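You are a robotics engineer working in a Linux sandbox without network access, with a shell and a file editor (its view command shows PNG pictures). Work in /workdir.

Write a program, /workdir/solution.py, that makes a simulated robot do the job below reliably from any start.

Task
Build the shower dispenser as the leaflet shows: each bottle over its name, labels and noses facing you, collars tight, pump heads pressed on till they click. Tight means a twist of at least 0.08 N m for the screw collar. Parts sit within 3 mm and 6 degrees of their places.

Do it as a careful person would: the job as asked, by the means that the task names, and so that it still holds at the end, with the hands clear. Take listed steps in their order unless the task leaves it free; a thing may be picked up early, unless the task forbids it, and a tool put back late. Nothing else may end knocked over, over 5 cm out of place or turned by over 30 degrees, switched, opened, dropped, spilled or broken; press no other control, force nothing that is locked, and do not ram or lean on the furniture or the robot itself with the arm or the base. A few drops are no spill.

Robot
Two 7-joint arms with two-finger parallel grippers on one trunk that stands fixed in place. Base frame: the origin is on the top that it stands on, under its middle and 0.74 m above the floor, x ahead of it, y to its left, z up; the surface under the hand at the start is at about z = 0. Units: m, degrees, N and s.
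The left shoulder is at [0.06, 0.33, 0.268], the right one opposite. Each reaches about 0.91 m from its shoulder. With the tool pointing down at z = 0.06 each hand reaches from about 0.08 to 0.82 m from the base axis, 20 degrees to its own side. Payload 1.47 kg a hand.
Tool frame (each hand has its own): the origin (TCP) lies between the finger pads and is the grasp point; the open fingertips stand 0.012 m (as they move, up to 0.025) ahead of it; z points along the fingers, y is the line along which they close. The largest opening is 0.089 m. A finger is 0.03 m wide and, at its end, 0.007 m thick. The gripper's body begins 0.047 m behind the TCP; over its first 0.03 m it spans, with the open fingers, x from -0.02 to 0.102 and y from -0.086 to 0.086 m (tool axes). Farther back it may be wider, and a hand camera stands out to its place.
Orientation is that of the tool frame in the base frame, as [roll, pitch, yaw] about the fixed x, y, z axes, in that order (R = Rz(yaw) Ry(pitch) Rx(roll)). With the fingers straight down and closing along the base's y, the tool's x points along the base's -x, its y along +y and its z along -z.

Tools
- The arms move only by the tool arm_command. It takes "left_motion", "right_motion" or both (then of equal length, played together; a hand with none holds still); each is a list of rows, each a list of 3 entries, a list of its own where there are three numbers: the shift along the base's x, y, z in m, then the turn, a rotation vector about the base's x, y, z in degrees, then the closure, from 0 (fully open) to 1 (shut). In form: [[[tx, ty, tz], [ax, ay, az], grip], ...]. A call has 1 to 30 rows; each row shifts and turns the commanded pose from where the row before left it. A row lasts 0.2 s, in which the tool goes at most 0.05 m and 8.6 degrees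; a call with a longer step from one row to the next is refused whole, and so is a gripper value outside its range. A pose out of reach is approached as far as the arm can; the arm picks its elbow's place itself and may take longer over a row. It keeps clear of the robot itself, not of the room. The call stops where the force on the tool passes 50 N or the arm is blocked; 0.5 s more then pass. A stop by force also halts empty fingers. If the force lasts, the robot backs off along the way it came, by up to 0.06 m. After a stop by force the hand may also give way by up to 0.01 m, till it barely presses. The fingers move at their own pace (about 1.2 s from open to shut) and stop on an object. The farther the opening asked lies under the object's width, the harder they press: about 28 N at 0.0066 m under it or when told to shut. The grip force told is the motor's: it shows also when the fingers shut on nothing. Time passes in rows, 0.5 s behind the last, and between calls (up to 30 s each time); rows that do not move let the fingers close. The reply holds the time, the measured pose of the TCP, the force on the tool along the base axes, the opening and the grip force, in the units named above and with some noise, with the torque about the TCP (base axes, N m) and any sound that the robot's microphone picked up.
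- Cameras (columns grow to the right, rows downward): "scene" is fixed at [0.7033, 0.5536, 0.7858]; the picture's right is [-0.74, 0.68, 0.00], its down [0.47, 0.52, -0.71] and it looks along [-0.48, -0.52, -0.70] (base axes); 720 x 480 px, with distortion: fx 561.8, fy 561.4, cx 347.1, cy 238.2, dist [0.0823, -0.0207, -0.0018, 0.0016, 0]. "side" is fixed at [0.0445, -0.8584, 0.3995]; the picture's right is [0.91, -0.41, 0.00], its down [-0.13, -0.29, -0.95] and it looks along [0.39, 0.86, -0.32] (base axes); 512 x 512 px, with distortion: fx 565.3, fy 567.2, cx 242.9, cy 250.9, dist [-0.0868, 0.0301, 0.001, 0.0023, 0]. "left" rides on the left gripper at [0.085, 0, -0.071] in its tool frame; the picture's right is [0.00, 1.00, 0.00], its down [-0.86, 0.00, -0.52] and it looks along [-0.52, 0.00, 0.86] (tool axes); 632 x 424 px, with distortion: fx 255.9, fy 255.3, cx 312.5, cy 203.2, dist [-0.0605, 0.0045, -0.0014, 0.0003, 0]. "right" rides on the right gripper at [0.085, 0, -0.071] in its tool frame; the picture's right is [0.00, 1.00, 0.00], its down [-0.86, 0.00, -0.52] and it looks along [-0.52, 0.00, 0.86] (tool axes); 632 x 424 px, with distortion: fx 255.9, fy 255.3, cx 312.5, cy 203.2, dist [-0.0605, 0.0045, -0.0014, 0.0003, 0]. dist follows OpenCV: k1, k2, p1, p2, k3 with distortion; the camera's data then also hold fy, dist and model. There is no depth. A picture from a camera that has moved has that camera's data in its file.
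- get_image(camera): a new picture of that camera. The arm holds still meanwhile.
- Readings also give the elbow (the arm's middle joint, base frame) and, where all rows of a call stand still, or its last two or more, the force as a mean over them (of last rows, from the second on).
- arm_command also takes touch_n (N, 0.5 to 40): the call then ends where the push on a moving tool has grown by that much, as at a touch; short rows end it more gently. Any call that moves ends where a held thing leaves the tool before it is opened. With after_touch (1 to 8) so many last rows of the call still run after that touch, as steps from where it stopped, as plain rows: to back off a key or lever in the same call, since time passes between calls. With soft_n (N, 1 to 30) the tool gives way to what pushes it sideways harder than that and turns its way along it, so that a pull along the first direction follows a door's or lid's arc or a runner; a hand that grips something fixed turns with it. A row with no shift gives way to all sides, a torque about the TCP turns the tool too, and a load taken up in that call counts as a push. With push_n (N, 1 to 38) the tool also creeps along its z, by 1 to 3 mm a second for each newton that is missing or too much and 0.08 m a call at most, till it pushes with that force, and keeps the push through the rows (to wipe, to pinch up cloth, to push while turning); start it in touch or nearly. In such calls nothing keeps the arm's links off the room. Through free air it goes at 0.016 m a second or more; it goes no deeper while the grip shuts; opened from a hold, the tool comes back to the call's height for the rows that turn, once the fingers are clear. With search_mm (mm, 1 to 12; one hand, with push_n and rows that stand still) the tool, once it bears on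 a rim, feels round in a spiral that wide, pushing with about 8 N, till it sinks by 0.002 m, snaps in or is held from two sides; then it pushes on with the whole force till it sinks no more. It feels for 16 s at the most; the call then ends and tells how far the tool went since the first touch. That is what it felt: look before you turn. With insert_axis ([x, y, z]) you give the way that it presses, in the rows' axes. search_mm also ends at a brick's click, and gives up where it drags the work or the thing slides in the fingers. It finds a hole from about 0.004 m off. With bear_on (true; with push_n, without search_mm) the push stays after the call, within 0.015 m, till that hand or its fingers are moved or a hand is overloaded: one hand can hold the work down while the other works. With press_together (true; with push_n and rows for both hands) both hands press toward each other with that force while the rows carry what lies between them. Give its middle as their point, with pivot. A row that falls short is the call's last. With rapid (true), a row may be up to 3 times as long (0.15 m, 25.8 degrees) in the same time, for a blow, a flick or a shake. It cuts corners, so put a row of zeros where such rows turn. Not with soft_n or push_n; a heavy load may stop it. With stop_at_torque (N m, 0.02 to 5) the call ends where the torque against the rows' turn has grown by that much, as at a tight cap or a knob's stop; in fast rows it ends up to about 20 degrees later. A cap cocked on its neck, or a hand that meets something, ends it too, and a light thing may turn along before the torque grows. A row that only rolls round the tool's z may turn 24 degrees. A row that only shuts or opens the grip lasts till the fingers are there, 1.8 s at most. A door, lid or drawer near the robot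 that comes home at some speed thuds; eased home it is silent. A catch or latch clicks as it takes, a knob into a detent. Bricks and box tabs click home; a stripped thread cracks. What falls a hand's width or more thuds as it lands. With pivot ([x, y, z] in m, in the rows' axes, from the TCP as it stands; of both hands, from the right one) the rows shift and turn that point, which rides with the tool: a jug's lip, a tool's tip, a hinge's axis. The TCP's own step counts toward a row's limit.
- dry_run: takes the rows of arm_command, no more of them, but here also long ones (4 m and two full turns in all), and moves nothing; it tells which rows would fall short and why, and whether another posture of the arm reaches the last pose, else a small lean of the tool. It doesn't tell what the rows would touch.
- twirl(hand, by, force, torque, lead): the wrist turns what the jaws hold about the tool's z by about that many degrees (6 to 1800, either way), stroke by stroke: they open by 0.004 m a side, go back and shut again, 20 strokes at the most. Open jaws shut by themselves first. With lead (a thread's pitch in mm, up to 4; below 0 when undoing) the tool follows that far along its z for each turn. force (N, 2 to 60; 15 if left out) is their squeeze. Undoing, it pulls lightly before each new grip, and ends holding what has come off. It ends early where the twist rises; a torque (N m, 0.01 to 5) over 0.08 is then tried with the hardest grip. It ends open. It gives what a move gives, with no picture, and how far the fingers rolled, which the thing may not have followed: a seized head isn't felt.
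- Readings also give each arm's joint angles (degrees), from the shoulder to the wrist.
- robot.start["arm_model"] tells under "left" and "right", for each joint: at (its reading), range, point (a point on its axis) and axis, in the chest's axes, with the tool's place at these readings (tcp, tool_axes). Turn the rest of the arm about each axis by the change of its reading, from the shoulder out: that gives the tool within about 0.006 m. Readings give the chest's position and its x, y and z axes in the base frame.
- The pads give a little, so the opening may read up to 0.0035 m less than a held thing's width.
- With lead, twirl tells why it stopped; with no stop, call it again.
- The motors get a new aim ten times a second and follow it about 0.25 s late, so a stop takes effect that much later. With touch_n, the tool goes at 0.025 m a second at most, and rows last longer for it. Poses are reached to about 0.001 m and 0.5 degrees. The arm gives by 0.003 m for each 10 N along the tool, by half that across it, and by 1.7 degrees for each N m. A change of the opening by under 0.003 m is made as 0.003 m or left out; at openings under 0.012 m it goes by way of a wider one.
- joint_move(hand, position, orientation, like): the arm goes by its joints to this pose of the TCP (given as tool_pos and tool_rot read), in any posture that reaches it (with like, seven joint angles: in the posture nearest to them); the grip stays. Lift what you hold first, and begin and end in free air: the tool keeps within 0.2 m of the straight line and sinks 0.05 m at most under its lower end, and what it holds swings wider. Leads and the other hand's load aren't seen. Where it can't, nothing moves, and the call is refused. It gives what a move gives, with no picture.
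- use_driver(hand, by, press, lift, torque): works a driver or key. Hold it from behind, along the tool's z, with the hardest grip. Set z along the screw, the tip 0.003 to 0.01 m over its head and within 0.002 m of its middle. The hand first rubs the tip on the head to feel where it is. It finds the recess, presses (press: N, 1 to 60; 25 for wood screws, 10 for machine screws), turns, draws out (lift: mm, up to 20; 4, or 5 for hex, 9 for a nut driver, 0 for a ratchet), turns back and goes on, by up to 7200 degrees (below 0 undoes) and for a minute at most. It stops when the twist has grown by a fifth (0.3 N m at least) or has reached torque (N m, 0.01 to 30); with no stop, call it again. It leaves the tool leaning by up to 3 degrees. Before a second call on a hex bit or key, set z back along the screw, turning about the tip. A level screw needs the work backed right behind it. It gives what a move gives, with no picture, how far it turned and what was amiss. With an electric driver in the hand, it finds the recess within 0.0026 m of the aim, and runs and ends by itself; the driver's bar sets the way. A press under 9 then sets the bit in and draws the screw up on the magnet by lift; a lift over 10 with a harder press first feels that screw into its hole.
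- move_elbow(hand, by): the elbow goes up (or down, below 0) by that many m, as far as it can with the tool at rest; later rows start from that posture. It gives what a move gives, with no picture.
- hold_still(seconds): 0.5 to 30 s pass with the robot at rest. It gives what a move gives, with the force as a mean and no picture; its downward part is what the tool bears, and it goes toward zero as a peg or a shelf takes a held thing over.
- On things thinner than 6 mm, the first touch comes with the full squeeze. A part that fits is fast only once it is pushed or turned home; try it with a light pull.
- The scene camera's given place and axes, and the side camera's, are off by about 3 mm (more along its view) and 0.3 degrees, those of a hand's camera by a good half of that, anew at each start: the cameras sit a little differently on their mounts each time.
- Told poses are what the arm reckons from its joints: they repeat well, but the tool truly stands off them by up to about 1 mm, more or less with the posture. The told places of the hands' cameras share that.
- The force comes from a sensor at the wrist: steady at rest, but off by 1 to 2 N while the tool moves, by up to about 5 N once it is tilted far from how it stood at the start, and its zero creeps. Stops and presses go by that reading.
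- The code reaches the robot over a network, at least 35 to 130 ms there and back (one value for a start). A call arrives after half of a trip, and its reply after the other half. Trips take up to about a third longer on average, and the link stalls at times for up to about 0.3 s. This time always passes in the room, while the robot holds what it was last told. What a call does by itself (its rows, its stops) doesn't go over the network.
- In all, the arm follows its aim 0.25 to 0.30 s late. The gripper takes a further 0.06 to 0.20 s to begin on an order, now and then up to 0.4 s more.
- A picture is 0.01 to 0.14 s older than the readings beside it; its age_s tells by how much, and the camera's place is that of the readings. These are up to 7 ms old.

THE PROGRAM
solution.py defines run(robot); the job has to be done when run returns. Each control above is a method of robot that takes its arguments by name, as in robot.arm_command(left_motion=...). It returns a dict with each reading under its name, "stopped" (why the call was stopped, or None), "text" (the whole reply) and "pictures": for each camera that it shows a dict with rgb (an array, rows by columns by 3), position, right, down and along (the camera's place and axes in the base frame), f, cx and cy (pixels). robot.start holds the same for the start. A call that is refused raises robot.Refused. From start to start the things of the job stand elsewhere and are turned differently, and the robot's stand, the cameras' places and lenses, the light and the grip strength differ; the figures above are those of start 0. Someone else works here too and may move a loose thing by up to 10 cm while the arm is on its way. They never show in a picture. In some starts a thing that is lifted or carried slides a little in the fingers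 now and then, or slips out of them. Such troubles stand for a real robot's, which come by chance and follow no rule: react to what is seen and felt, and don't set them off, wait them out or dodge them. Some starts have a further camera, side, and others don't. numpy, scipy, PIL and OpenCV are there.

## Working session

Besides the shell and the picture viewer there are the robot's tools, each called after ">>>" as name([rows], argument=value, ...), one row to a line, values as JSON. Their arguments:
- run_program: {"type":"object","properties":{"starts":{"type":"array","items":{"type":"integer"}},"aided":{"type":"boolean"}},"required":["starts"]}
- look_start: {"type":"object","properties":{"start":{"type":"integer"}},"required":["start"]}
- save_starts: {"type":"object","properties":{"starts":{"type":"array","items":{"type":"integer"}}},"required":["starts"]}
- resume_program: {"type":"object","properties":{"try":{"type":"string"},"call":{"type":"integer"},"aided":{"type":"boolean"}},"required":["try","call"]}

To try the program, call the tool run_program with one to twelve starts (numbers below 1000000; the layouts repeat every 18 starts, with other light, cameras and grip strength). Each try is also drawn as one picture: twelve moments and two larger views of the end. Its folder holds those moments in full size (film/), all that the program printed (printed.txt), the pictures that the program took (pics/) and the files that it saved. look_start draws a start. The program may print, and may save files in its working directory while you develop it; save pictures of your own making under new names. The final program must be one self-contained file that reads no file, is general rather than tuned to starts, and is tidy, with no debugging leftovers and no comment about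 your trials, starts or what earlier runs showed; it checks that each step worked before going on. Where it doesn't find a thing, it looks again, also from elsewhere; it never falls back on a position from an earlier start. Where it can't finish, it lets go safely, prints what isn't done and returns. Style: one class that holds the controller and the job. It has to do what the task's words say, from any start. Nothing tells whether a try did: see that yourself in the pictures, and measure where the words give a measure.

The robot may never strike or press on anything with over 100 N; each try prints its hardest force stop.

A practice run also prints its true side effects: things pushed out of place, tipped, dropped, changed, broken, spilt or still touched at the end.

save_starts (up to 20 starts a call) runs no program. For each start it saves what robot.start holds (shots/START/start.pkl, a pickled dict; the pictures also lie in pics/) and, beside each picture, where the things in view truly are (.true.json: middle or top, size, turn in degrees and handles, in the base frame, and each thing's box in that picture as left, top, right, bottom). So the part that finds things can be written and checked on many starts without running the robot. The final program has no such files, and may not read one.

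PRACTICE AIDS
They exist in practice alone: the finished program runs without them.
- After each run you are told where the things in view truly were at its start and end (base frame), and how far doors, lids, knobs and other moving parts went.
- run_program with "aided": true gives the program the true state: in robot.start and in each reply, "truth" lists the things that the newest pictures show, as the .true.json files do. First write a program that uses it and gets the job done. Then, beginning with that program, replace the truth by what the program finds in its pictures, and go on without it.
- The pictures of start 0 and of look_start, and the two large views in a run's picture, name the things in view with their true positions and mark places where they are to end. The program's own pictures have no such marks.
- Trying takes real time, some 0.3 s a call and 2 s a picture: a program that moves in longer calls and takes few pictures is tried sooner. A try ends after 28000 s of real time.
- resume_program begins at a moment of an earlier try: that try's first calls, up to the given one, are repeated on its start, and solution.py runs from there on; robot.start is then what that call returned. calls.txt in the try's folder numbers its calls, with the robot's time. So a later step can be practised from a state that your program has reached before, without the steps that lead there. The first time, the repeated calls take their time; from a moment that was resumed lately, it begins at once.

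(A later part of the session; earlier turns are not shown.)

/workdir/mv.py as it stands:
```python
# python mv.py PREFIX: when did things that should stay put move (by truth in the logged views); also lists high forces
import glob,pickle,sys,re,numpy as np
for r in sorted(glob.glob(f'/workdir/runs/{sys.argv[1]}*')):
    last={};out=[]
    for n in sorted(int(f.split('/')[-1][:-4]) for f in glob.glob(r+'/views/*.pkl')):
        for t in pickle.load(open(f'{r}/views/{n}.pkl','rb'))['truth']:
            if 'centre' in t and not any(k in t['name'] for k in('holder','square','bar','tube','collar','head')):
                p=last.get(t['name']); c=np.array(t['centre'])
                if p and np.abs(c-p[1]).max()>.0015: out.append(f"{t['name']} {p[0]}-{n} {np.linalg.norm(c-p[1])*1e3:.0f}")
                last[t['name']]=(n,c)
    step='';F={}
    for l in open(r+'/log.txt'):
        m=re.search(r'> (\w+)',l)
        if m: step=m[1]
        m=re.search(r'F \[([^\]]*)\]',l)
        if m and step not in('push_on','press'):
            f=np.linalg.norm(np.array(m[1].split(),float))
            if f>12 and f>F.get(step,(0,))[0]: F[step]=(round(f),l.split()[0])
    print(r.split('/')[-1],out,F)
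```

```bash
cd /workdir && cat src/f_see.py
```

```text
    # Seeing

    def picture(self, hand):
        shot = self.robot.get_image(camera=hand)["pictures"][hand]
        told = shift(shot["position"])
        told[:3, :3] = Rotation.from_matrix(np.transpose([shot["right"], shot["down"], shot["along"]])).as_matrix()
        camera = told @ self.trims[hand]
        view = Record(hand=hand, told=told, camera=camera, inward=inverse(camera), dist=np.array(shot["dist"], float),
                      focal=np.array([shot["f"], shot["fy"]]), centre=np.array([shot["cx"], shot["cy"]]),
                      image=cv2.GaussianBlur(shot["rgb"].astype(np.float32), (0, 0), 0.6),
                      arms=self.body(hand)[:1] + self.body(partner(hand)))
        tint = None if self.surveys else table_tint(view)
        self.tints[hand] += [] if tint is None else [tint]
        self.sort_colours(view)
        return view

    def sort_colours(self, view):
        balance = TABLE_TINT / np.median(self.tints[view.hand] or [TABLE_TINT], axis=0)
        view.maps = colour_maps(view.image * balance.astype(np.float32))

    def look_from(self, hand, poses):
        """Pictures from those of some tool poses that the arm can get to."""
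        views = []
        self.park(partner(hand))
        if hand not in self.loads and self.opening(hand) < 0.08:
            self.rise(hand)
            self.jaws(hand, 0.089)
        for pose in poses:
            if self.reach(hand, pose):
                views.append(self.picture(hand))
        return views

    def outlook(self, hand, part, azimuth, slant, nearest):
        """The nearest free tool pose with a clear view of a part from some direction, and its posture."""
        place, obstacles = carry(part.pose, part.shape.solids[0].middle), self.obstacles(hand)
        axes = down(azimuth, slant - CAMERA_SLANT)
        sight = (axes @ turn(Y, -CAMERA_SLANT))[:3, 2]
        if blocked(place - 0.3 * sight, place[None], [t for t in self.without(part) if t.slot is None or part is not self.holder])[0]:
            return None
        for distance in np.arange(nearest, 0.36, 0.03):
            pose = shift(place - distance * sight) @ axes @ shift(-CAMERA_PLACE)
            joints = posture(self.arms[hand], pose)
            if joints is not None and self.room(hand, joints, pose, obstacles) > 0.024:
                return Record(pose=pose, azimuth=azimuth, distance=distance, roll=joints[6])
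        return None

    def circle(self, part, hands=None):
        """Close pictures of a part from three sides."""
        nearest = 0.16 + 0.6 * part.shape.radius
        for hand in hands or self.hands_for(middle_of(part)):
            self.park(partner(hand))
            options = [self.outlook(hand, part, azimuth, 36, nearest) for azimuth in range(0, 360, 30)]
            triples = list(itertools.combinations(sorted(filter(None, options), key=lambda o: o.roll), 3))
            if triples:
                best = max(triples, key=lambda three: min(b.roll - a.roll for a, b in itertools.pairwise(three)) ** 0.3
                           / (0.1 + sum(o.distance for o in three)) / (1 + (three[2].roll - three[0].roll) / 700))
                backward = abs(best[2].roll - self.joints(hand)[6]) < abs(best[0].roll - self.joints(hand)[6])
                views = self.look_from(hand, [o.pose for o in best[::-1 if backward else 1]])
                if len(views) > 1:
                    return views
        part.failures += 1
        raise RuntimeError(f"no camera gets a close view of the {part.kind}")

    def survey(self):
        """Looks over the whole table and finds the things of the job."""
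        views = []
        for hand in HANDS:
            self.rise(hand)
        for hand, side in zip(HANDS, (1, -1)):
            height = 0.36 + (0.1 if hand in self.loads else 0)
            views += self.look_from(hand, [shift(x, side * y, height) @ down(side * yaw)
                                           for x, y, yaw in SURVEYS[self.surveys % 2]])
        self.park("right")
        for view in views:
            self.sort_colours(view)
        self.sides, self.cloths = self.sides or [table_side(views, side) for side in (-1, 1)], cloths(views)
        self.find_things(views)
        self.surveys += 1
        for kind in COUNTS:
            if self.missing(kind) and (self.surveys == 1 or kind in ("holder", "leaflet", "pump board")):
                raise RuntimeError(f"a {kind} wasn't found")
        if not self.calibrated:
            self.calibrate(views)

    def missing(self, kind):
        return COUNTS[kind] - sum(thing.kind == kind for thing in self.things)

    def confirm(self, thing, views):
        """Tells whether the views show a known thing at its place for sure; the empty holder's pockets are too alike."""
        again = try_pose(thing.kind, thing.pose, views_of(middle_of(thing), views, 8), self.without(thing))
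        if thing is self.holder:
            return again.quality > 0.18 and any(part.slot is not None for part in self.things)
        there = again.quality > max(LEAST_QUALITY[thing.kind], 0.6 * thing.seen, 0.2)
        if there and thing.slot is None:
            thing.pose = again.pose
        return there

    def find_things(self, views):
        """Keeps the known things that the views still show, and searches for the others."""
        loose = [t for t in self.without(*(load.thing for load in self.loads.values())) if t.kind in COUNTS and not t.done]
        doubtful = [thing for thing in loose if not self.confirm(thing, views)]
        self.things = self.without(*doubtful)
        self.decoys += [thing for thing in doubtful if thing.failures]
        for kind in COUNTS:
            wanted = self.missing(kind)
            if wanted:
                obstacles = [thing for thing in doubtful if thing.kind == kind and kind in FLAT[1:]]
                for thing in (self.candidates(kind, views, wanted) + obstacles)[:wanted]:
                    self.adopt(thing)
            if kind == "bottle board" and not self.calibrated:
                flat = [thing for thing in self.things if thing.kind in FLAT[:3]]
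                if flat:
                    fit(flat, views, self.things, [LEVEL] * len(flat), (4, 3, 2, 2), trims=self.trims)

    def candidates(self, kind, views, wanted):
        """Things of a kind that the views show, the likeliest first."""
        known = [thing for thing in self.things if kind != "holder" or thing.slot is None]
        found, guesses = [], stored_poses(kind, known)
        if self.surveys and self.holder and kind in self.steps_left()[0]:
            guesses += [moved(self.seat(kind, self.slot_for(kind)), rise * Z) for rise in (0, 0.012, 0.026)]
        for pose in guesses:
            thing = try_pose(kind, pose, views_of(pose[:3, 3], views, 8), known + found)
            found += [thing] * bool(thing.quality > LEAST_QUALITY[kind])
        if len(found) < wanted:
            decoys = [middle_of(decoy) for decoy in self.decoys if decoy.kind == kind]
            for thing in search(kind, views, known + found, self.cloths, wanted - len(found) + len(decoys) + 1):
                thing.quality *= 0.75 if gap(self.cloths, middle_of(thing)[None])[0] < 0 else 1
                if thing.quality > LEAST_QUALITY[kind]:
                    thing.quality *= 0.75 ** sum(np.linalg.norm(middle_of(thing) - place) < 0.025 for place in decoys)
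                    found.append(thing)
        return sorted(found, key=lambda thing: -thing.quality)

    def adopt(self, thing):
        thing.seen = thing.quality
        if thing.kind == "holder":
            if self.holder:
                thing.pose = thing.pose @ turn(Z, 180 * (thing.pose[:3, 0] @ self.holder.pose[:3, 0] < 0))
                self.move(self.holder, thing.pose)
            self.holder = thing
        self.things.append(thing)

    def move(self, thing, pose):
        """Notes a thing's new pose; what sits in the holder goes along with it."""
        for part in self.things if thing is self.holder else ():
            if part.slot is not None:
                part.pose = pose @ inverse(thing.pose) @ part.pose
        thing.pose = pose

    def calibrate(self, views):
        """Finds how the cameras sit on the hands, and which side of the holder bears the names."""
        for hand in HANDS:
            views = views + self.circle(self.holder, [hand])
        things = [thing for thing in self.things if thing.kind in FLAT[:3] + ("green", "brown", "bar")]
        fit(things, views, self.things, [LEVEL if thing.kind in FLAT else FREE for thing in things], (4, 3, 2, 2, 2),
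            trims=self.trims)
        if not face_forward(self.holder, views, self.without(self.holder)):
            raise RuntimeError("the names on the holder can't be made out")
        self.calibrated = True

    def study(self, part):
        """Measures a loose part from close by, following it if it has been moved."""
        known = self.without(part)
        for _ in range(3):
            views, before = self.circle(part), middle_of(part)
            for view in views:
                hide(view, known)
            place = carry(part.pose, part.shape.solids[0].middle)
            found = polish(best_near(part.kind, place, views, known, [part.pose]), views, known)
            if found.quality < LEAST_QUALITY[part.kind] + 0.05:
                found = max([found] + search(part.kind, views, known, self.cloths),
                            key=lambda thing: thing.quality * (np.linalg.norm(middle_of(thing) - before) < 0.12))
            if found.quality < LEAST_QUALITY[part.kind]:
                break
            part.pose, part.quality = found.pose, found.quality
            if np.linalg.norm(middle_of(part) - before) < 0.04:
                self.settle(part, views)
                if part.kind in BOTTLES and part.pose[2, 2] > 0.9:
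                    part.sure = self.read_label(part, views)
                return
        self.things = known
        self.decoys.append(part)
        raise RuntimeError(f"a {part.kind} isn't where it seemed to be")

    def settle(self, part, views):
        """Sets a part plumb where the pictures allow that as well."""
        flip = turn(X, 180 * (part.pose[2, 2] < 0))
        pivot = shift(part.shape.middle * Z) @ flip
        plumb = new_thing(part.kind, upright(part.pose @ pivot) @ inverse(pivot))
        if angle(plumb.pose[:3, 2], part.pose[:3, 2]) < 0.12 / part.shape.radius:
            quality = fit([plumb], views, self.without(part), [spread(5, 5, 5, 0.05, 0.05, 10)], (3, 2, 2))[0]
            if quality > 0.92 * part.quality:
                part.pose = plumb.pose

    def read_label(self, bottle, views):
        """Finds the labelled face of a standing bottle; tells whether that is sure."""
        hand, views, yaw = views[0].hand, list(views), heading(bottle.pose[:3, 0])
        options = [self.outlook(hand, bottle, yaw + side, 52, 0.19) or self.outlook(hand, bottle, yaw + side + 25, 48, 0.19)
                   or self.outlook(hand, bottle, yaw + side - 25, 48, 0.19) for side in SQUARE]
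        for option in sorted(filter(None, options), key=lambda o: o.roll * -np.sign(self.joints(hand)[6])):
            if face_forward(bottle, views, self.without(bottle), last_look=False):
                break
            views += self.look_from(hand, [option.pose])
        return face_forward(bottle, views, self.without(bottle))

    def measure(self, thing, views, prior, reaches=(6, 4, 3, 2, 2), least=0.17, guesses=()):
        """Measures a thing anew; tells whether the views show it about where it was, or near one of some guesses."""
        trials = [new_thing(thing.kind, pose) for pose in (thing.pose, *guesses)]
        qualities = [fit([trial], views, self.without(thing), [prior], reaches)[0] for trial in trials]
        if max(qualities) >= least:
            self.move(thing, trials[np.argmax(qualities)].pose)
        return max(qualities) >= least

    def check(self, thing, views, prior, reaches=(6, 4, 3, 2, 2), least=0.17, guesses=()):
        if not self.measure(thing, views, prior, reaches, least, guesses):
            raise RuntimeError(f"the {thing.kind} isn't where it was")

    def check_load(self, hand, views):
        """Measures how a part sits in the fingers; it may have slid or turned in them."""
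        load, tool, trials = self.loads[hand], self.tool(hand), []
        part, spin = load.thing, 6 if load.thing.kind == "head" else 0.5
        fall = tool @ shift((load.offset @ load.grip.contact)[:3, 3]) @ turn(Y, heading(-tool[2, (2, 0)]) / 2)
        held, slid, loose = (spread(across, 0.35, along, 0.6, tip, spin)
                             for across, along, tip in ((0.6, 0.6, 1.5), (0.8, 4, 6), (3, 4, 12)))
        guesses = [(held, 0, 0, 1.15), (loose, 0.003, 0, 0.85)] + [(slid, by * MM, 0, 1) for by in (-5, 0, 5, 11)]
        if part.kind == "head":
            guesses += [(slid, 0, sign * yaw, 0.95) for yaw in (12, 25, 40) for sign in (1, -1)]
        for prior, slide, yaw, trust in guesses:
            thing = new_thing(part.kind, moved(part.pose, slide * fall[:3, 2]) @ turn(Z, yaw))
            reaches = (5, 4, 3, 2, 2) if prior is held else (10, 7, 5, 3, 2, 2)
            trials.append((trust * fit([thing], views, self.without(part), [prior], reaches, fall)[0], thing.pose))
        quality, part.pose = max(trials, key=lambda trial: trial[0])
        load.offset = inverse(tool) @ part.pose
        return quality
```

```bash
cd /workdir && cat src/g_job.py | head -330
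```

```text
    # Handling

    def way_to_grip(self, part):
        """The best way to take up a part, if there is any: best so that it can be fitted at once."""
        options, best = [], None
        for grip in GRIPS[part.kind] + pinches(part):
            tool = part.pose @ grip.frame
            tilt = angle(tool[:3, 2], -Z)
            gaze = angle((tool @ turn(Y, -CAMERA_SLANT))[:3, 2], -Z)
            cost = grip.cost + tilt / 25 + max(gaze - 40, 0) / 12 + 3 * abs(tool[2, 1]) + CHANCE.uniform(0, 2 * part.failures)
            options += [(cost + 3 * rank + 5 * (not final), hand, grip, final) for final in {False, grip.final and part.sure}
                        for rank, hand in enumerate(self.hands_for(middle_of(part))) if tilt < (62 if grip.rest is None else 70)]
        for cost, hand, grip, final in sorted(options, key=lambda option: option[0]):
            if best and best.cost <= cost:
                break
            way, offset = self.approach(hand, part, grip, self.without(part)), inverse(grip.frame)
            if way and not (best and best.cost <= cost + way.cost):
                way.cost, way.final = cost + way.cost, final
                if self.seating(hand, part, offset) is not None if final else self.detour(hand, part, offset, grip):
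                    best = way
        return best

    def detour(self, hand, part, offset, grip):
        """The move that gets a badly held part ready for a better grip, if there is any."""
        if self.free_place(hand, part, offset, grip.rest) is not None:
            return self.set_down
        if grip.rest is None and part.kind in ("pump", "collar", "head") and self.meeting(hand, part, offset, grip.width):
            return self.hand_over
        return None

    def approach(self, hand, part, grip, others):
        """How wide the jaws can open on their way to a grip, and how tight that gets; None if too tight."""
        tool = part.pose @ grip.frame
        shut = new_hand(tool, grip.width + 0.002)
        skin = carry(tool, shut.shape.skin)
        if skin[:, 2].min() < 0.0005 or min(gap([part], skin).min(), gap([shut], carry(part.pose, part.shape.skin)).min()) < 0:
            return None
        closed, least = self.stance(hand, tool, grip.width, others), 0.002 / (1 + part.failures)
        if closed < least or self.stance(hand, moved(tool, 0.012 * Z), grip.width, others) < least / 2:
            return None

        def room_above(rise):
            return self.stance(hand, moved(tool @ shift(0, 0, -0.07), rise), grip.width + 0.02, others + [part])

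        def leads_out(way):
            rooms = (room_above(rise * way) for rise in np.arange(0.04, 0.3, 0.04))
            return any(room > 0.02 for room in itertools.takewhile(lambda room: room > 0.002, rooms))

        open_above = leads_out(Z)
        if room_above(0) < 0.004 or not (open_above or any(map(leads_out, ways_up(tool)))):
            return None
        for spare in (0.024, 0.016, 0.01, 0.006):
            poses = [new_hand(tool @ shift(0, 0, -back), grip.width + spare) for back in (0, 0.015, 0.03, 0.05)]
            room = min(closed, clearance(poses, others))
            if room > least and min(gap([part], carry(pose.pose, pose.shape.skin)).min() for pose in poses) > 0.001:
                cost = max(0.006 - room, 0) / 0.003 + (0.024 - spare) / 0.012 + 4 * (not open_above)
                return Record(hand=hand, grip=grip, opening=grip.width + spare, cost=cost + 3 * (gap(self.cloths, skin).min() < 0))
        return None

    def shut_in(self, part, grips, others, tightness):
        """Tells whether the way to each of some grips is tighter than given."""
        ways = (self.approach(hand, part, grip, others) for grip in grips for hand in HANDS
                if (part.pose @ grip.frame)[2, 2] < -0.47)
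        return not any(way and way.cost < tightness for way in ways)

    def take(self, part, way):
        """Grips a part where it lies and lifts it clear."""
        hand = way.hand
        part.failures += 1
        self.park(partner(hand))
        self.jaws(hand, way.opening)
        before = part.pose @ way.grip.frame @ shift(0, 0, -0.07)
        self.travel(hand, before)
        view = self.picture(hand)
        if part.failures < 3 and in_sight(part, view, self.without(part)) > 0.5:
            self.check(part, [view], spread(0.7, 0.7, 0.3, 0.1, 0.1, 1), (4, 3, 2, 2), 0.45 * part.quality)
        self.close_on(hand, part, way)
        self.loads[hand].origin = part.pose
        self.glide(hand, moved(self.tool(hand), lift_of(part) * Z), 0.01)
        if part.kind != "pump" and not self.way_up(hand):
            self.glide(hand, before, 0.005)
        part.failures -= 1

    def close_on(self, hand, part, way):
        goal = part.pose @ way.grip.frame
        self.glide(hand, goal @ shift(0, 0, -0.06))
        self.lower(hand, goal)
        bumped = not alike(self.tool(hand), goal, 0.003, 5)
        if bumped:
            self.barred.append((hand, goal))
        else:
            self.jaws(hand, 0)
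        if bumped or not (way.grip.width - 0.005 if way.final else way.grip.width / 2) < self.opening(hand) < way.grip.width + 0.003:
            self.jaws(hand, way.opening)
            self.glide(hand, goal @ shift(0, 0, -0.07), 0.01)
            raise RuntimeError(f"the {hand} hand didn't get hold of a {part.kind}")
        offset = inverse(self.tool(hand)) @ part.pose
        offset[1, 3] -= (offset @ way.grip.contact)[1, 3]
        self.loads[hand] = Record(thing=part, offset=offset, final=way.final, grip=way.grip, origin=None)

    def let_go(self, hand):
        """Opens the jaws and draws them off what they held."""
        load = self.loads.pop(hand)
        self.jaws(hand, load.grip.width + 0.01)
        self.glide(hand, self.tool(hand) @ shift(0, 0, -0.07 if load.thing.kind in BOTTLES else -0.045), 0.008)

    def free_spots(self, hand, others, radius, girth):
        """Spots on the bare table, well apart, for a thing of some greatest and least half width; the best first."""
        across = np.arange(self.sides[0] + 0.07 + radius, self.sides[1] - 0.07 - radius, 0.02)
        spots = np.stack(np.meshgrid(np.arange(0.18, 0.47, 0.02), across, 0.004), -1).reshape(-1, 3)
        room = gap(others, spots, 0.05 + radius) - girth
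        reach = np.linalg.norm(spots - self.arms[hand].points[0] * (1, 1, 0), axis=1)
        merit = room - 0.15 * abs(reach - 0.3) - 0.3 * np.maximum(0.23 - spots[:, 0], 0)
        merit -= 0.3 * np.maximum(0.3 - abs(spots[:, 1:2] - self.sides).min(1), 0)
        usable = (room > 0.012) & (reach < 0.7) & (gap(self.cloths, spots, 0.1) > 0.07)
        while usable.any():
            spot = spots[usable][np.argmax(merit[usable])]
            usable &= np.linalg.norm(spots - spot, axis=1) > 0.043
            yield spot * (1, 1, 0)

    def free_place(self, hand, part, offset, rest):
        """A pose on the bare table in which a hand can put a part down: upright, if no other rest is given."""
        others, margin = self.without(part) + self.cloths, 0 if hand in self.loads else 0.003
        next_grips = [grip for grip in GRIPS[part.kind] if grip.cost < 4 and part.kind in LONG_PINCHES and rest is not None]
        rest = np.eye(4) if rest is None else rest
        lack = 0.0015 - clearance([new_hand(rest @ inverse(offset), 0.024)], [])
        if (part.kind == "pump" and not next_grips) or lack > 0.006 - 2 * margin:
            return None
        radius = np.linalg.norm(carry(rest, part.shape.corners)[:, :2], axis=1).max()
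        spots = self.free_spots(hand, others, radius, radius if radius < 0.05 else 0.02)
        for spot, yaw in itertools.product(spots, range(0, 360, 20)):
            pose = shift(spot + max(lack, 0) * Z) @ turn(Z, yaw) @ rest
            tool = pose @ inverse(offset)
            wrist = carry(tool, -0.25 * Z) - self.arms[hand].points[0]
            if np.linalg.norm(wrist) < 0.26 + margin or gap(others, carry(pose, part.shape.skin)).min() < 0.01:
                continue
            if self.stance(hand, tool, 0.06, others) < 0.001 or any(
                    self.stance(hand, above, 0.089, others) < 0.014 + margin
                    for above in (tool @ shift(0, 0, -0.07), moved(tool, 0.025 * Z), moved(tool, 0.15 * Z))):
                continue
            if not next_grips or not self.shut_in(new_thing(part.kind, pose), next_grips, others, 1.2):
                return pose
        return None

    def set_down(self, hand):
        """Puts what a hand holds on a free place of the table, or else back where it came from."""
        load = self.loads[hand]
        part, place = load.thing, self.free_place(hand, load.thing, load.offset, load.grip.rest)
        if place is None:
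            place, part.failures = load.origin, part.failures + 1
        if place is None:
            raise RuntimeError(f"there is no room to set the {part.kind} down")
        self.travel(hand, moved(place, (lift_of(part) + 0.028) * Z) @ inverse(load.offset))
        self.check_load(hand, [self.picture(hand)])
        goal = place @ inverse(load.offset)
        if not self.lower(hand, moved(goal, (lift_of(part) + 0.013) * Z), 4):
            self.lower(hand, moved(goal, -0.006 * Z), 4)
        if self.tool(hand)[2, 3] > goal[2, 3] + 0.012:
            self.barred.append((hand, goal))
            self.glide(hand, moved(goal, (lift_of(part) + 0.04) * Z), 0.008)
            raise RuntimeError(f"something is in the way of the {part.kind}")
        self.let_go(hand)

    def lay_down(self, hand):
        """Lowers what a hand holds, just where it is, till it rests on something."""
        self.lower(hand, moved(self.tool(hand), -self.tool(hand)[2, 3] * Z), 4)
        self.let_go(hand)

    def meeting(self, giver, part, offset, width):
        """Where and how the other hand can take a part over so as to fit it."""
        taker, others = partner(giver), self.without(part)
        giving = [new_hand(shift(Z) @ inverse(offset), width + spare) for spare in (0, 0.01)]
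        for grip in sorted((grip for grip in GRIPS[part.kind] if grip.final), key=lambda g: g.cost + 9 * g.frame[2, 2]):
            taking = [new_hand(shift(Z) @ grip.frame @ shift(0, 0, -back), grip.width + spare)
                      for back, spare in ((0, 0), (0, 0.016), (0.015, 0.016))]
            if clearance(taking, giving) < 0.002 or self.seating(taker, part, inverse(grip.frame)) is None:
                continue
            across = along((0, 0, 0), Y if giver == "right" else -Y) @ inverse(
                along((0, 0, 0), giving[0].pose[:3, 2] - grip.frame[:3, 2]))
            for place, roll in itertools.product(MEETING_PLACES, range(0, 360, 30)):
                pose = shift(place) @ turn(Y, roll) @ across
                tools = pose @ inverse(offset), pose @ grip.frame
                if max(tool[2, 2] for tool in tools) < 0.2 and all(
                        self.stance(hand, tool @ shift(0, 0, -back), 0.05, others) > 0.022
                        for hand, tool in zip((giver, taker), tools) for back in (0, 0.07)) and self.stance(
                        taker, tools[1] @ shift(0, 0, -0.09), 0.05, self.body(giver, tools[0])) > 0.027:
                    return Record(pose=pose, grip=grip, opening=grip.width + 0.016, final=True)
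        return None

    def hand_over(self, giver):
        """Passes a part to the other hand, which takes it the right way up."""
        taker, load = partner(giver), self.loads[giver]
        part = load.thing
        self.check_load(giver, [self.picture(giver)])
        way = self.meeting(giver, part, load.offset, load.grip.width)
        if way is None:
            raise RuntimeError(f"the hands can't pass the {part.kind} over")
        self.travel(giver, way.pose @ inverse(load.offset))
        self.jaws(taker, way.opening)
        self.travel(taker, part.pose @ way.grip.frame @ shift(0, 0, -0.09))
        self.glide(taker, part.pose @ way.grip.frame @ shift(0, 0, -0.06))
        self.check_load(giver, [self.picture(hand) for hand in HANDS])
        self.close_on(taker, part, way)
        self.let_go(giver)
        self.park(giver)

    def rakings(self, part):
        """Ways to drag a part into more room, best with the shut fingertips behind its far edge, else on its top."""
        others, skin = self.without(part), carry(part.pose, part.shape.skin) + 0.002 * Z
        pulls = [0.05 * turn(Z, toward)[:3, 0] for toward in ROUND]
        pulls = [pull for pull in pulls if all(gap(others, skin + share * pull).min() > -0.001 for share in (0.3, 0.6, 1))]
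        pulls.sort(key=lambda pull: -gap(others, middle_of(part) + 0.1 * Z + np.outer((1, 2, 3), pull), 0.12).sum())
        for hook, pull, piece, hand in itertools.product((1, 0), pulls[:5], part.shape.solids, self.hands_for(middle_of(part))):
            spot = foremost(carry(part.pose, piece.corners), Z - 10 * hook * pull) - hook * (0.16 * pull + 0.004 * Z)
            room, tool = self.fingertip_pose(hand, part, spot, pull)
            if room > 0.002:
                yield hand, tool, pull

    def fingertip_pose(self, hand, part, spot, pull):
        """The most room that a shut hand can have while its tip goes from a spot along a pull, and its pose for that."""
        most, best, pose, others = -1, np.zeros(3), None, self.without(part)
        for count in range(240):
            angles = CHANCE.uniform((-50, 0, 0), (50, 65, 360)) if count < 120 else CHANCE.normal(best, 7)
            axes = down(heading(-pull) + angles[0], angles[1]) @ turn(Z, angles[2])
            tool = shift(spot - foremost(carry(axes, ring(fingertip(0) / MM, 15, 7)), -Z)) @ axes
            room = clearance([new_hand(moved(tool, 0.005 * Z), 0)], [part])
            for share, rise in RAKING:
                if room > most:
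                    room = min(room, self.stance(hand, moved(tool, share * pull + rise * Z), 0, others) - 0.08 * rise)
            if room > most:
                most, best, pose = room, angles, tool
        return most, pose

    def rake(self, part, hand, tool, pull):
        """Drags a part out of a place where it can't be gripped."""
        self.park(partner(hand))
        self.jaws(hand, 0)
        self.travel(hand, moved(tool, 1.5 * pull + 0.05 * Z))
        if not any(self.lower(hand, moved(tool, share * pull + 0.008 * Z)) for share in (1, 0)):
            self.lower(hand, moved(tool, -0.005 * Z), 3)
            self.glide(hand, moved(self.tool(hand), pull), 0.002, push_n=4, insert_axis=[0, 0, -1])
            part.pose = moved(part.pose, 0.6 * pull)
        for share, rise in ((1, 0.008), (1.5, 0.05)):
            self.glide(hand, moved(tool, share * pull + rise * Z), 0.005)

    def pick_up(self, kinds):
        """Takes up one of the loose parts of some kinds, first those that stand and lie near."""
        loose = [thing for thing in self.things if thing.kind in kinds and thing.slot is None]
        for part in sorted(loose, key=lambda thing: 9 * thing.failures - (thing.pose[2, 2] > 0.9)
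                           + np.linalg.norm(middle_of(thing) - middle_of(self.holder))):
            self.study(part)
            way = self.way_to_grip(part)
            if way:
                return self.take(part, way)
            part.failures += 1
        for part in loose:
            for raking in self.rakings(part):
                return self.rake(part, *raking)
        raise RuntimeError(f"there is no {'way to grip a' if loose else 'loose'} {' or '.join(kinds)}")

    def fetch(self, kinds):
        """Gets a part of some kinds into a hand that can fit it; returns that hand."""
        for _ in range(13):
            hand, load = next(iter(self.loads.items()), (None, None))
            if hand is None:
                self.pick_up(kinds)
            elif load.final and self.seating(hand, load.thing, load.offset) is not None:
                return hand
            else:
                (self.detour(hand, load.thing, load.offset, load.grip) or self.set_down)(hand)
        raise RuntimeError(f"no hand gets a good grip on a {' or '.join(kinds)}")

    # The job

    def seated(self, kind, slot):
        return next((thing for thing in self.things if thing.kind == kind and thing.slot == slot), None)

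    def slot_for(self, kind):
        if kind in BOTTLES:
            return BOTTLES.index(kind)
        return 1 if kind == "bar" else next(slot for slot in range(3) if self.seated(kind, slot) is None)

    def support(self, kind, slot):
        """The thing that a part is centred on."""
        return self.seated({"pump": BOTTLES[slot], "collar": "pump", "head": "pump"}.get(kind), slot) or self.holder

    def seat(self, kind, slot):
        """The pose in which a part comes to rest."""
        pose, support = self.holder.pose @ shift(POCKETS[slot] * MM, 0, SEATS[kind]), self.support(kind, slot)
        if support is not self.holder:
            pose[:2, 3] = carry(support.pose, (SEATS[kind] - support.pose[2, 3]) * Z)[:2]
        return pose

    def seating(self, hand, part, offset):
        """How a hand has to turn a part about its axis to fit it; None if it can't."""
        seat, others = self.seat(part.kind, self.slot_for(part.kind)), self.without(part)
        turns = [turn(Z, yaw) for yaw in range(0, 360, {0: 15, 2: 180}.get(part.shape.symmetry, 360))]
        width = GRIPS[part.kind][0].width + 0.01
        for spin in sorted(turns, key=lambda spin: (seat @ spin @ inverse(offset))[0, 0]):
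            tool = seat @ spin @ inverse(offset)
            hover = moved(tool, ENTRIES[part.kind][0] * Z)
            if tool[2, 2] < -0.7 and all(self.stance(hand, pose, width, others) > least for pose, least in (
                    (tool, 0.001), (hover, 0.004), (moved(hover @ shift(0, 0, -0.05), 0.05 * Z), 0.019))):
                return spin
        return None

    def place_holder(self):
        """Slides the holder round on the table till it has room and its names face the robot."""
        for hand in list(self.loads):
            self.set_down(hand)
        self.make_room(slide_path(self.holder, self.without(self.holder))[-1])
        for _ in range(7):
            path = slide_path(self.holder, self.without(self.holder))
            if alike(self.holder.pose, path[-1], 0.04, 2):
                return self.make_room(self.holder.pose)
            self.slide_holder(path)
        raise RuntimeError("the holder doesn't face the robot")

    def holder_grip(self, path):
        """The hand and the grip across the middle pocket that get farthest along a path, and how far."""
        best, others = None, self.without(self.holder)
        for hand, yaw in itertools.product(self.hands_for(middle_of(self.holder)), (90, 270)):
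            frame, count = shift(0, 0, 0.033) @ down(yaw), 0
            joints = posture(self.arms[hand], self.holder.pose @ frame)
            for pose in [self.holder.pose] + path if joints is not None else ():
                joints = posture(self.arms[hand], pose @ frame, joints)
                if joints is None or self.forearm_room(hand, joints, others) < 0.005 or clearance(
                        [new_hand(moved(pose @ frame, rise * Z), 0.089) for rise in (0, 0.04)], others) < 0.008:
                    break
                count += 1
```

```bash
cd /workdir && cat src/g_job.py | tail -n +331; cat src/c_print.py
```

```text
            if count > 1 and (best is None or count - 1 > best[2]):
                best = hand, frame, count - 1
        if best is None:
            raise RuntimeError("there is no way to grip the holder")
        return best

    def slide_holder(self, path):
        """Slides the holder, which is too heavy to lift, along a path as far as one grip goes."""
        holder = self.holder
        hand, frame, count = self.holder_grip(path)
        self.park(partner(hand))
        self.travel(hand, moved(holder.pose @ frame, 0.14 * Z))
        self.jaws(hand, 0.089)
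        self.check(holder, [self.picture(hand)], spread(2, 2, 0.05, 0.02, 0.02, 1), least=0.3)
        try:
            self.grip_holder(hand, holder.pose @ frame)
            for goals in (path[:count], path[count - 1:count], path[count - 1:count]):
                self.drag_holder(hand, goals)
                if count < len(path) or not self.measure(holder, [self.picture(hand)], spread(8, 3, 0.05, 0.02, 0.02, 6),
                                                         (30, 22, 16, 12, 9, 6, 4, 3, 2), 0.25):
                    break
                if np.linalg.norm(change(holder.pose, goals[-1])[1]) < 0.7:
                    break
        finally:
            self.jaws(hand, 0.089)
            self.glide(hand, moved(self.tool(hand), 0.13 * Z), 0.01)
        self.check(holder, self.circle(holder, [hand]), LEVEL, (16, 12, 9, 6, 4, 3, 2), 0.25)

    def grip_holder(self, hand, goal):
        """Grips the holder and takes a part of its weight, so that it slides easily."""
        self.glide(hand, moved(goal, 0.13 * Z))
        if self.lower(hand, goal):
            raise RuntimeError("the fingers don't enter the holder's pockets")
        rest = self.push(hand)
        self.jaws(hand, 0)
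        if abs(self.opening(hand) - 0.083) > 0.004:
            raise RuntimeError("the fingers didn't get hold of the holder")
        for _ in range(6):
            if self.push(hand) > rest - 6:
                self.follow(hand, [(0.0015 * Z, np.zeros(3))])

    def drag_holder(self, hand, goals):
        grip, steps = inverse(self.holder.pose) @ self.tool(hand), []
        for start, end in itertools.pairwise([self.holder.pose] + goals):
            offset, spin = change(start, end)
            steps += [(offset * (1, 1, 0) / 3, spin * Z / 3)] * 3
        try:
            self.follow(hand, steps)
        finally:
            self.holder.pose = upright(self.tool(hand) @ inverse(grip))
            self.holder.pose[2, 3] = 0

    def make_room(self, place):
        """Moves those small parts away that the holder would shut in, once it stands filled at a place."""
        filled = [new_thing("holder", place), new_thing("bar", place @ shift(0, 0, SEATS["bar"]))] + [
            new_thing(kind, place @ shift(x, 0, SEATS[kind])) for x in POCKETS * MM for kind in ("green", "collar", "head")]
        for part in [thing for thing in self.things if thing.kind in ("collar", "head") and thing.failures < 3]:
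            others = self.without(part, self.holder) + filled
            if not self.shut_in(part, GRIPS[part.kind] + pinches(part), others, 0.1):
                continue
            self.study(part)
            while part.failures < 3 and self.shut_in(part, GRIPS[part.kind] + pinches(part), others, 1.2):
                way = self.way_to_grip(part)
                if way:
                    self.take(part, way)
                    self.set_down(way.hand)
                    break
                part.failures += 1

    def insert(self, hand):
        """Lowers the held part into its place, aiming by the hand's camera and then by feel."""
        load = self.loads[hand]
        part, entries, slot = load.thing, ENTRIES[load.thing.kind], self.slot_for(load.thing.kind)
        spin, support = self.seating(hand, part, load.offset), self.support(part.kind, slot)
        near = spread(1, 1, 0.1, 0.05, 0.05, 0.3)
        prior = near * (1, 0.2, 1, 1, 1, 1) if support is self.holder else near

        def aim(height):
            return moved(self.seat(part.kind, slot) @ spin, height * Z) @ inverse(load.offset)

        self.park(partner(hand))
        if part.kind == "bar":
            self.travel(hand, moved(aim(entries[0] + 0.015), 0.05 * X * np.sign(0.33 - self.holder.pose[0, 3])))
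            view = self.picture(hand)
            if in_sight(support, view, self.without(support)) > 0.25:
                self.check(support, [view], near)
        self.travel(hand, aim(entries[0] + 0.015))
        for _ in range(3):
            for entry in entries:
                for _ in range(3):
                    views = [self.picture(hand)]
                    self.check_load(hand, views)
                    if not self.measure(support, views, prior) and part.kind != "bar":
                        self.check(self.holder, views, near / 2, least=0.12)
                    if alike(self.tool(hand), aim(entry), 0.002, 2):
                        break
                    self.glide(hand, moved(aim(entry), max(self.tool(hand)[2, 3] - aim(entry)[2, 3], 0) * Z), 0.005)
                    self.lower(hand, aim(entry))
                self.glide(hand, aim(entry))
                if entry != entries[-1] and self.lower(hand, aim(entries[-1]), 3):
                    break
            else:
                if (self.push_on if part.kind == "head" else self.feel_in)(hand, aim(0)):
                    sunk = part.pose[2, 3] - SEATS["head"] if part.kind == "head" else 0
                    self.let_go(hand)
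                    part.slot, part.pose = slot, moved(self.seat(part.kind, slot) @ spin, sunk * Z)
                    return
            self.glide(hand, moved(self.tool(hand), (SEATS[part.kind] + entries[0] - part.pose[2, 3]) * Z), 0.005)
        load.final = False
        raise RuntimeError(f"a {part.kind} doesn't go into its place")

    def feel_in(self, hand, goal):
        """Lowers the held part to its seat, feeling round for the way in if it catches; tells whether it got there.

        A collar only has to hang on the pump's stem, since the turning fingers centre it.
        """
        short = 0.016 if self.loads[hand].thing.kind == "collar" else 0.0025
        self.lower(hand, moved(goal, -0.004 * Z))
        if self.tool(hand)[2, 3] > goal[2, 3] + short:
            self.stay(hand, 5, push_n=9, search_mm=4, insert_axis=[0, 0, -1])
        return self.tool(hand)[2, 3] < goal[2, 3] + short

    def push_on(self, hand, goal):
        """Pushes the held head onto its stem, where that takes it deepest; tells whether it sticks."""
        head, depths = self.loads[hand].thing, []
        for offset in 0.0016 * np.array([0 * X, X, Y, -X, -Y]):
            self.glide(hand, moved(goal, offset + 0.006 * Z), 0.004)
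            head.clicked = self.bear_down(hand, moved(goal, offset - 0.003 * Z), 5)
            depths.append((goal[2, 3] - self.tool(hand)[2, 3], offset))
            if depths[-1][0] > -0.0014:
                break
            self.glide(hand, moved(self.tool(hand), 0.004 * Z))
        else:
            offset = max(depths, key=lambda depth: depth[0])[1]
            self.glide(hand, moved(goal, offset + 0.005 * Z), 0.004)
        head.clicked = head.clicked or self.bear_down(hand, moved(goal, offset - 0.0075 * Z), 33)
        self.check_load(hand, [self.picture(hand)])
        return head.clicked or head.pose[2, 3] < SEATS["head"] - 0.002

    def over(self, part, height, opening):
        """Takes the nearer hand, fingers down, over a seated part; returns the hand."""
        hands = sorted(HANDS, key=lambda hand: np.linalg.norm(change(self.tool(hand), part.pose)[0]))
        for hand, yaw in itertools.product(hands, (0, 20, -20, 45, -45, 70, -70, 135, -135)):
            goal = shift(part.pose[:3, 3] + height * Z) @ down(yaw)
            if all(self.stance(hand, moved(goal, rise * Z), opening, self.things) > least for rise, least in ((0, 0.004), (0.08, 0.02))):
                self.park(partner(hand))
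                self.travel(hand, goal)
                self.jaws(hand, opening)
                return hand
        raise RuntimeError(f"no hand gets over a {part.kind}")

    def tighten(self, collar):
        """Screws a collar down till the twist rises with the collar at the end of its thread."""
        hand, twisted = self.over(collar, 0.07, 0.048), False
        for _ in range(6):
            seat, views = self.seat("collar", collar.slot), [self.picture(hand)]
            self.check(collar, views, spread(1, 1, 2, 0.5, 0.5, 1), (9, 6, 4, 3, 2, 2), 0.13,
                       guesses=[moved(seat, rise * MM * Z) for rise in (-9, -4.5, 0, 10)])
            self.measure(self.seated("pump", collar.slot), views, spread(0.7, 0.7, 0.1, 0.05, 0.05, 0.3))
            if twisted and collar.pose[2, 3] < COLLAR_TIGHT + 0.0025:
                return
            twisted = self.twirl(hand, collar, -240 if twisted else 1300)
        raise RuntimeError("a collar didn't come tight")

    def twirl(self, hand, collar, by):
        """Turns a collar about its pump; tells whether that ended because the twist rose."""
        seat, goal = self.seat("collar", collar.slot), self.tool(hand)
        goal[:3, 3] = *seat[:2, 3], min(collar.pose[2, 3], seat[2, 3]) + 0.006 + fingertip(0.032)
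        by = min(by, 360 * (goal[2, 3] - fingertip(0.032) - COLLAR_TIGHT - 0.002) / PITCH)
        try:
            self.glide(hand, moved(goal, 0.04 * Z))
            if self.lower(hand, goal):
                raise RuntimeError("the fingers don't get round a collar")
            self.call("twirl", hand, dict(hand=hand, by=float(by), force=15, torque=0.15, lead=float(np.sign(by) * PITCH / MM)))
            return by > 0 and "twist" in (self.now["stopped"] or "")
        finally:
            self.jaws(hand, 0.048)
            self.glide(hand, moved(self.tool(hand), (seat[2, 3] + 0.07 - self.tool(hand)[2, 3]) * Z), 0.008)

    def measure_head(self, head, hand):
        """Measures a head on its stem; returns how far its nose is turned from the holder's front."""
        self.check(head, [self.picture(hand)], spread(0.7, 0.7, 1.5, 0.5, 0.5, 8), (10, 7, 5, 3, 2, 2),
                   guesses=[head.pose @ turn(Z, yaw) for yaw in range(12, 360, 12)])
        return wrap(heading(head.pose[:3, 0]) - heading(self.holder.pose[:3, 0]))

    def aim_nose(self, head):
        """Turns a head on its stem till its nose faces the robot; returns the hand that is over it."""
        for _ in range(3):
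            hand = self.over(head, 0.075, 0.04)
            error = self.measure_head(head, hand)
            if abs(error) < 2.5:
                return hand
            goal = max((head.pose @ shift(0, 0, 0.01 + fingertip(0.024)) @ down(yaw) for yaw in (90, 270)), key=lambda pose: (
                self.stance(hand, pose, 0.04, [self.mast]) > 0.004, pose[:3, 0] @ self.tool(hand)[:3, 0]))
            try:
                self.glide(hand, moved(goal, 0.035 * Z))
                if not self.lower(hand, goal):
                    self.jaws(hand, 0.022)
                    self.glide(hand, moved(self.tool(hand), spin=-error * Z))
                    head.pose = moved(head.pose, spin=-error * Z)
            finally:
                self.jaws(hand, 0.04)
                self.glide(hand, moved(self.tool(hand), 0.045 * Z), 0.008)
        raise RuntimeError("a nose doesn't face the robot")

    def press(self, head):
        """Presses a head on with the shut fingertips till it clicks."""
        hand = self.aim_nose(head)
        if head.clicked:
            return
        self.jaws(hand, 0)
        goal, height = self.tool(hand), 0.022 + fingertip(0)
        goal[:3, 3] = head.pose[:3, 3] + height * Z
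        try:
            self.glide(hand, moved(goal, 0.015 * Z), 0.008)
            self.glide(hand, moved(goal, 0.005 * Z), 0.004)
            head.clicked = self.bear_down(hand, moved(goal, -0.014 * Z), 42)
            head.pose[2, 3] = self.tool(hand)[2, 3] - height
        finally:
            self.glide(hand, moved(self.tool(hand), 0.04 * Z), 0.008)
        self.aim_nose(head)
        if not head.clicked and head.pose[2, 3] > HEAD_HOME + 0.0015:
            raise RuntimeError("a head didn't click")

    def do_step(self, kinds):
        """Fits one more part of some kinds."""
        part = next((thing for thing in self.things if thing.slot is not None and not thing.done), None)
        if part is None:
            hand = self.fetch(kinds)
            part = self.loads[hand].thing
            self.insert(hand)
            if part.kind not in ("collar", "head"):
                self.check(part, [self.picture(hand)], spread(0.5, 0.5, 0.1, 0.05, 0.05, 0.3), least=0.12)
        if part.kind == "collar":
            self.tighten(part)
        if part.kind == "head":
            self.press(part)
        part.done = True

    def steps_left(self):
        return STEPS[sum(thing.done for thing in self.things):]

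    def run(self):
        failures = 0
        while self.steps_left() and failures < 8:
            try:
                if failures or not self.surveys:
                    self.survey()
                if all(thing.slot is None for thing in self.things):
                    self.place_holder()
                self.do_step(self.steps_left()[0])
                failures, self.barred = 0, []
            except RuntimeError as trouble:
                print(f"Trouble: {trouble}.")
                failures += 1
        self.withdraw()
        left = ["bottle" if kinds is BOTTLES else kinds[0] for kinds in self.steps_left()]
        print(f"Not fitted: {', '.join(left)}." if left else "The dispenser is built.")

    def withdraw(self):
        """Puts down what the hands still hold and takes them clear."""
        for hand, move in itertools.product(HANDS, (self.set_down, self.lay_down, self.rise, self.park)):
            try:
                if hand in self.loads or move in (self.rise, self.park):
                    move(hand)
            except RuntimeError as trouble:
                print(f"Trouble: {trouble}.")


def run(robot):
    Dispenser(robot).run()
def print_strength(face, across, along, views, others):
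    """How strongly lines of print show on a face (its z is the normal); None where no view tells."""
    grid = np.stack(np.meshgrid(np.arange(-across, across + 1), np.arange(-along, along + 1), 0), -1)[:, :, 0]
    points, readings = carry(face, grid * MM), []
    for view in views:
        eye, pixels = view.camera[:3, 3], project(view, points)
        steps = np.diff(pixels[:2, :2], axis=0)[0, 0], np.diff(pixels[:2, :2], axis=1)[0, 0]
        detail = abs(np.linalg.det(steps)) / np.linalg.norm(steps[1])
        if unit(eye - face[:3, 3]) @ face[:3, 2] < 0.3 or detail < 0.35 or not in_picture(view, pixels).all():
            continue
        clear = ndimage.minimum_filter(~blocked(eye, points.reshape(-1, 3), others + view.arms).reshape(points.shape[:2]), 15)
        if clear.mean() > 0.4:
            light = sample(view.image, pixels).mean(2)
            lines = ndimage.gaussian_filter(light, (1, 2.5)) - ndimage.gaussian_filter(light, (3.5, 2.5))
            lines -= ndimage.gaussian_filter(lines, (4, 0))
            readings.append((detail * clear.mean(), 100 * np.sqrt(np.mean(lines[clear] ** 2)) / (light[clear].mean() + 30)))
    if readings:
        return np.mean([strength for detail, strength in readings if detail > 0.7 * max(readings)[0]])
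    return None


def face_forward(thing, views, others, last_look=True):
    """Turns a bottle's or the holder's frame so that its print is at -y; tells whether that is sure.

    Only after the last look does an unseen face count as printed, and only if the others are clearly plain.
    """
    if thing.kind == "holder":
        face, size, doubtful = shift(0, -0.0345, 0.035), (90, 7), 3.0
    else:
        face, size, doubtful = shift(0, -0.023, 0.058) @ turn(X, 90), (10, 33), 1.1
    poses = [thing.pose @ turn(Z, yaw) for yaw in np.arange(0, 360, 360 / thing.shape.symmetry)]
    strengths = [print_strength(pose @ face, *size, views, others) for pose in poses]
    ranks = np.array([doubtful if strength is None else max(strength, doubtful / 4) for strength in strengths])
    thing.pose = poses[np.argmax(ranks)]
    second, first = np.sort(ranks)[-2:]
    if strengths[np.argmax(ranks)] is None:
        return last_look and first > 2.4 * second
    return first > (1.55 if last_look else 2.5) * second
```

```bash
cd /workdir && grep -n -i "holder\|trouble\|face" runs/025_start149/log.txt | cut -c1-200 | head -50; python mo.py 025; python mv.py 025
```

```text
32:  28    43   < adopt cpu0 holder [281.6  -4.   67.5] y-151.5 t0.0 q0.42 ERR [ 0.6  1.  -0.5] dy179.5 truetilt 0 
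96:  66   206 > slide_holder
97:  66   206  < holder_grip cpu0 right 12 of 12 end [310.5  41.3]
102:  70   215  < measure d [0. 0. 0.] [0. 0. 0.] q0.09 holder [280.5  -3.7  67.5] y-151.2 t0.0 q0.42 ERR [ 11.5 -50.7  -0.5] dy-179.2 truetilt 0
103:  70   215  !! slide_holder the holder isn't where it was
133:  97   261   < adopt cpu0 holder [269.   47.9  67.5] y-152.1 t0.0 q0.53 ERR [ 0.   0.9 -0.5] dy179.9 truetilt 0 
155: 112   322 > slide_holder
156: 112   322  < holder_grip cpu0 left 12 of 12 end [314.   47.9]
162: 117   333  < measure d [-0.1 -0.  -0. ] [ 0. -0. -0.] q0.50 holder [268.9  47.9  67.5] y-152.1 t0.0 q0.53 ERR [-0.1  0.9 -0.5] dy179.9 truetilt 0
174: 128   362  < measure d [-7.4 -0.4 -0. ] [ 0.   0.  -0.2] q0.43 holder [307.   47.9  67.5] y-90.0 t0.0 q0.53 ERR [-1.  -0.1 -0.5] dy-180.0 truetilt 0
183: 136   377  < measure d [0.7 0.3 0.1] [ 0.   0.  -0.1] q0.46 holder [307.8  48.2  67.5] y-90.0 t0.0 q0.53 ERR [-0.2  1.2 -0.5] dy180.0 truetilt 0
239: 178   484   < measure d [ 0.2 -0.   0. ] [-0.  -0.  -0.1] q0.37 holder [308.   48.1  67.5] y-90.1 t0.0 q0.53 ERR [ 0.   1.1 -0.5] dy179.9 truetilt 0
244: 181   487   < measure d [-0.2 -0.1  0. ] [-0. -0.  0.] q0.37 holder [307.8  48.1  67.6] y-90.1 t0.0 q0.53 ERR [-0.2  1.1 -0.4] dy179.9 truetilt 0
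291: 215   550   < measure d [ 0.3 -0.   0. ] [ 0. -0. -0.] q0.42 holder [308.1  48.1  67.6] y-90.1 t0.0 q0.53 ERR [ 0.1  1.1 -0.4] dy179.9 truetilt 0
296: 218   554   < measure d [ 0. -0. -0.] [-0. -0.  0.] q0.42 holder [308.1  48.1  67.6] y-90.1 t0.0 q0.53 ERR [ 0.1  1.1 -0.4] dy179.9 truetilt 0
338: 247   612   < measure d [ 0.  -0.1 -0. ] [-0. -0. -0.] q0.45 holder [308.1  48.   67.5] y-90.1 t0.0 q0.53 ERR [ 0.1  1.  -0.5] dy179.9 truetilt 0
343: 250   615   < measure d [-0.1 -0.  -0. ] [-0.  0.  0.] q0.49 holder [308.   48.   67.5] y-90.1 t0.0 q0.53 ERR [ 0.   1.  -0.5] dy179.9 truetilt 0
382: 278   665   < measure d [-0.1 -0.2 -0. ] [-0. -0. -0.] q0.39 holder [307.9  47.8  67.5] y-90.2 t0.0 q0.53 ERR [-0.1  0.8 -0.5] dy179.8 truetilt 0
389: 282   669   < measure d [0. 0. 0.] [0. 0. 0.] q0.08 holder [307.9  47.8  67.5] y-90.2 t0.0 q0.53 ERR [-0.1  0.8 -0.5] dy179.8 truetilt 0
394: 285   672   < measure d [0. 0. 0.] [0. 0. 0.] q0.06 holder [307.9  47.8  67.5] y-90.2 t0.0 q0.53 ERR [-0.1  0.8 -0.5] dy179.8 truetilt 0
718: 510  1258   < measure d [0.3 0.2 0. ] [ 0. -0.  0.] q0.41 holder [308.2  48.   67.5] y-90.1 t0.0 q0.53 ERR [ 0.2  1.  -0.5] dy179.9 truetilt 0
025_start149 31 holder [-12.  52.]
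025_start141 ['yellow t-shirt 55-82 5'] {}
025_start144 [] {}
025_start149 [] {'aim_nose': (29, '842')}
025_start150 [] {'aim_nose': (29, '661')}
025_start151 [] {'slide_holder': (17, '59')}
025_start152 [] {}
025_start153 [] {'slide_holder': (13, '54')}
025_start154 [] {'slide_holder': (12, '51')}
025_start155 [] {}
025_start156 [] {'slide_holder': (14, '53')}
025_start157 [] {}
025_start158 [] {'slide_holder': (14, '55')}
```

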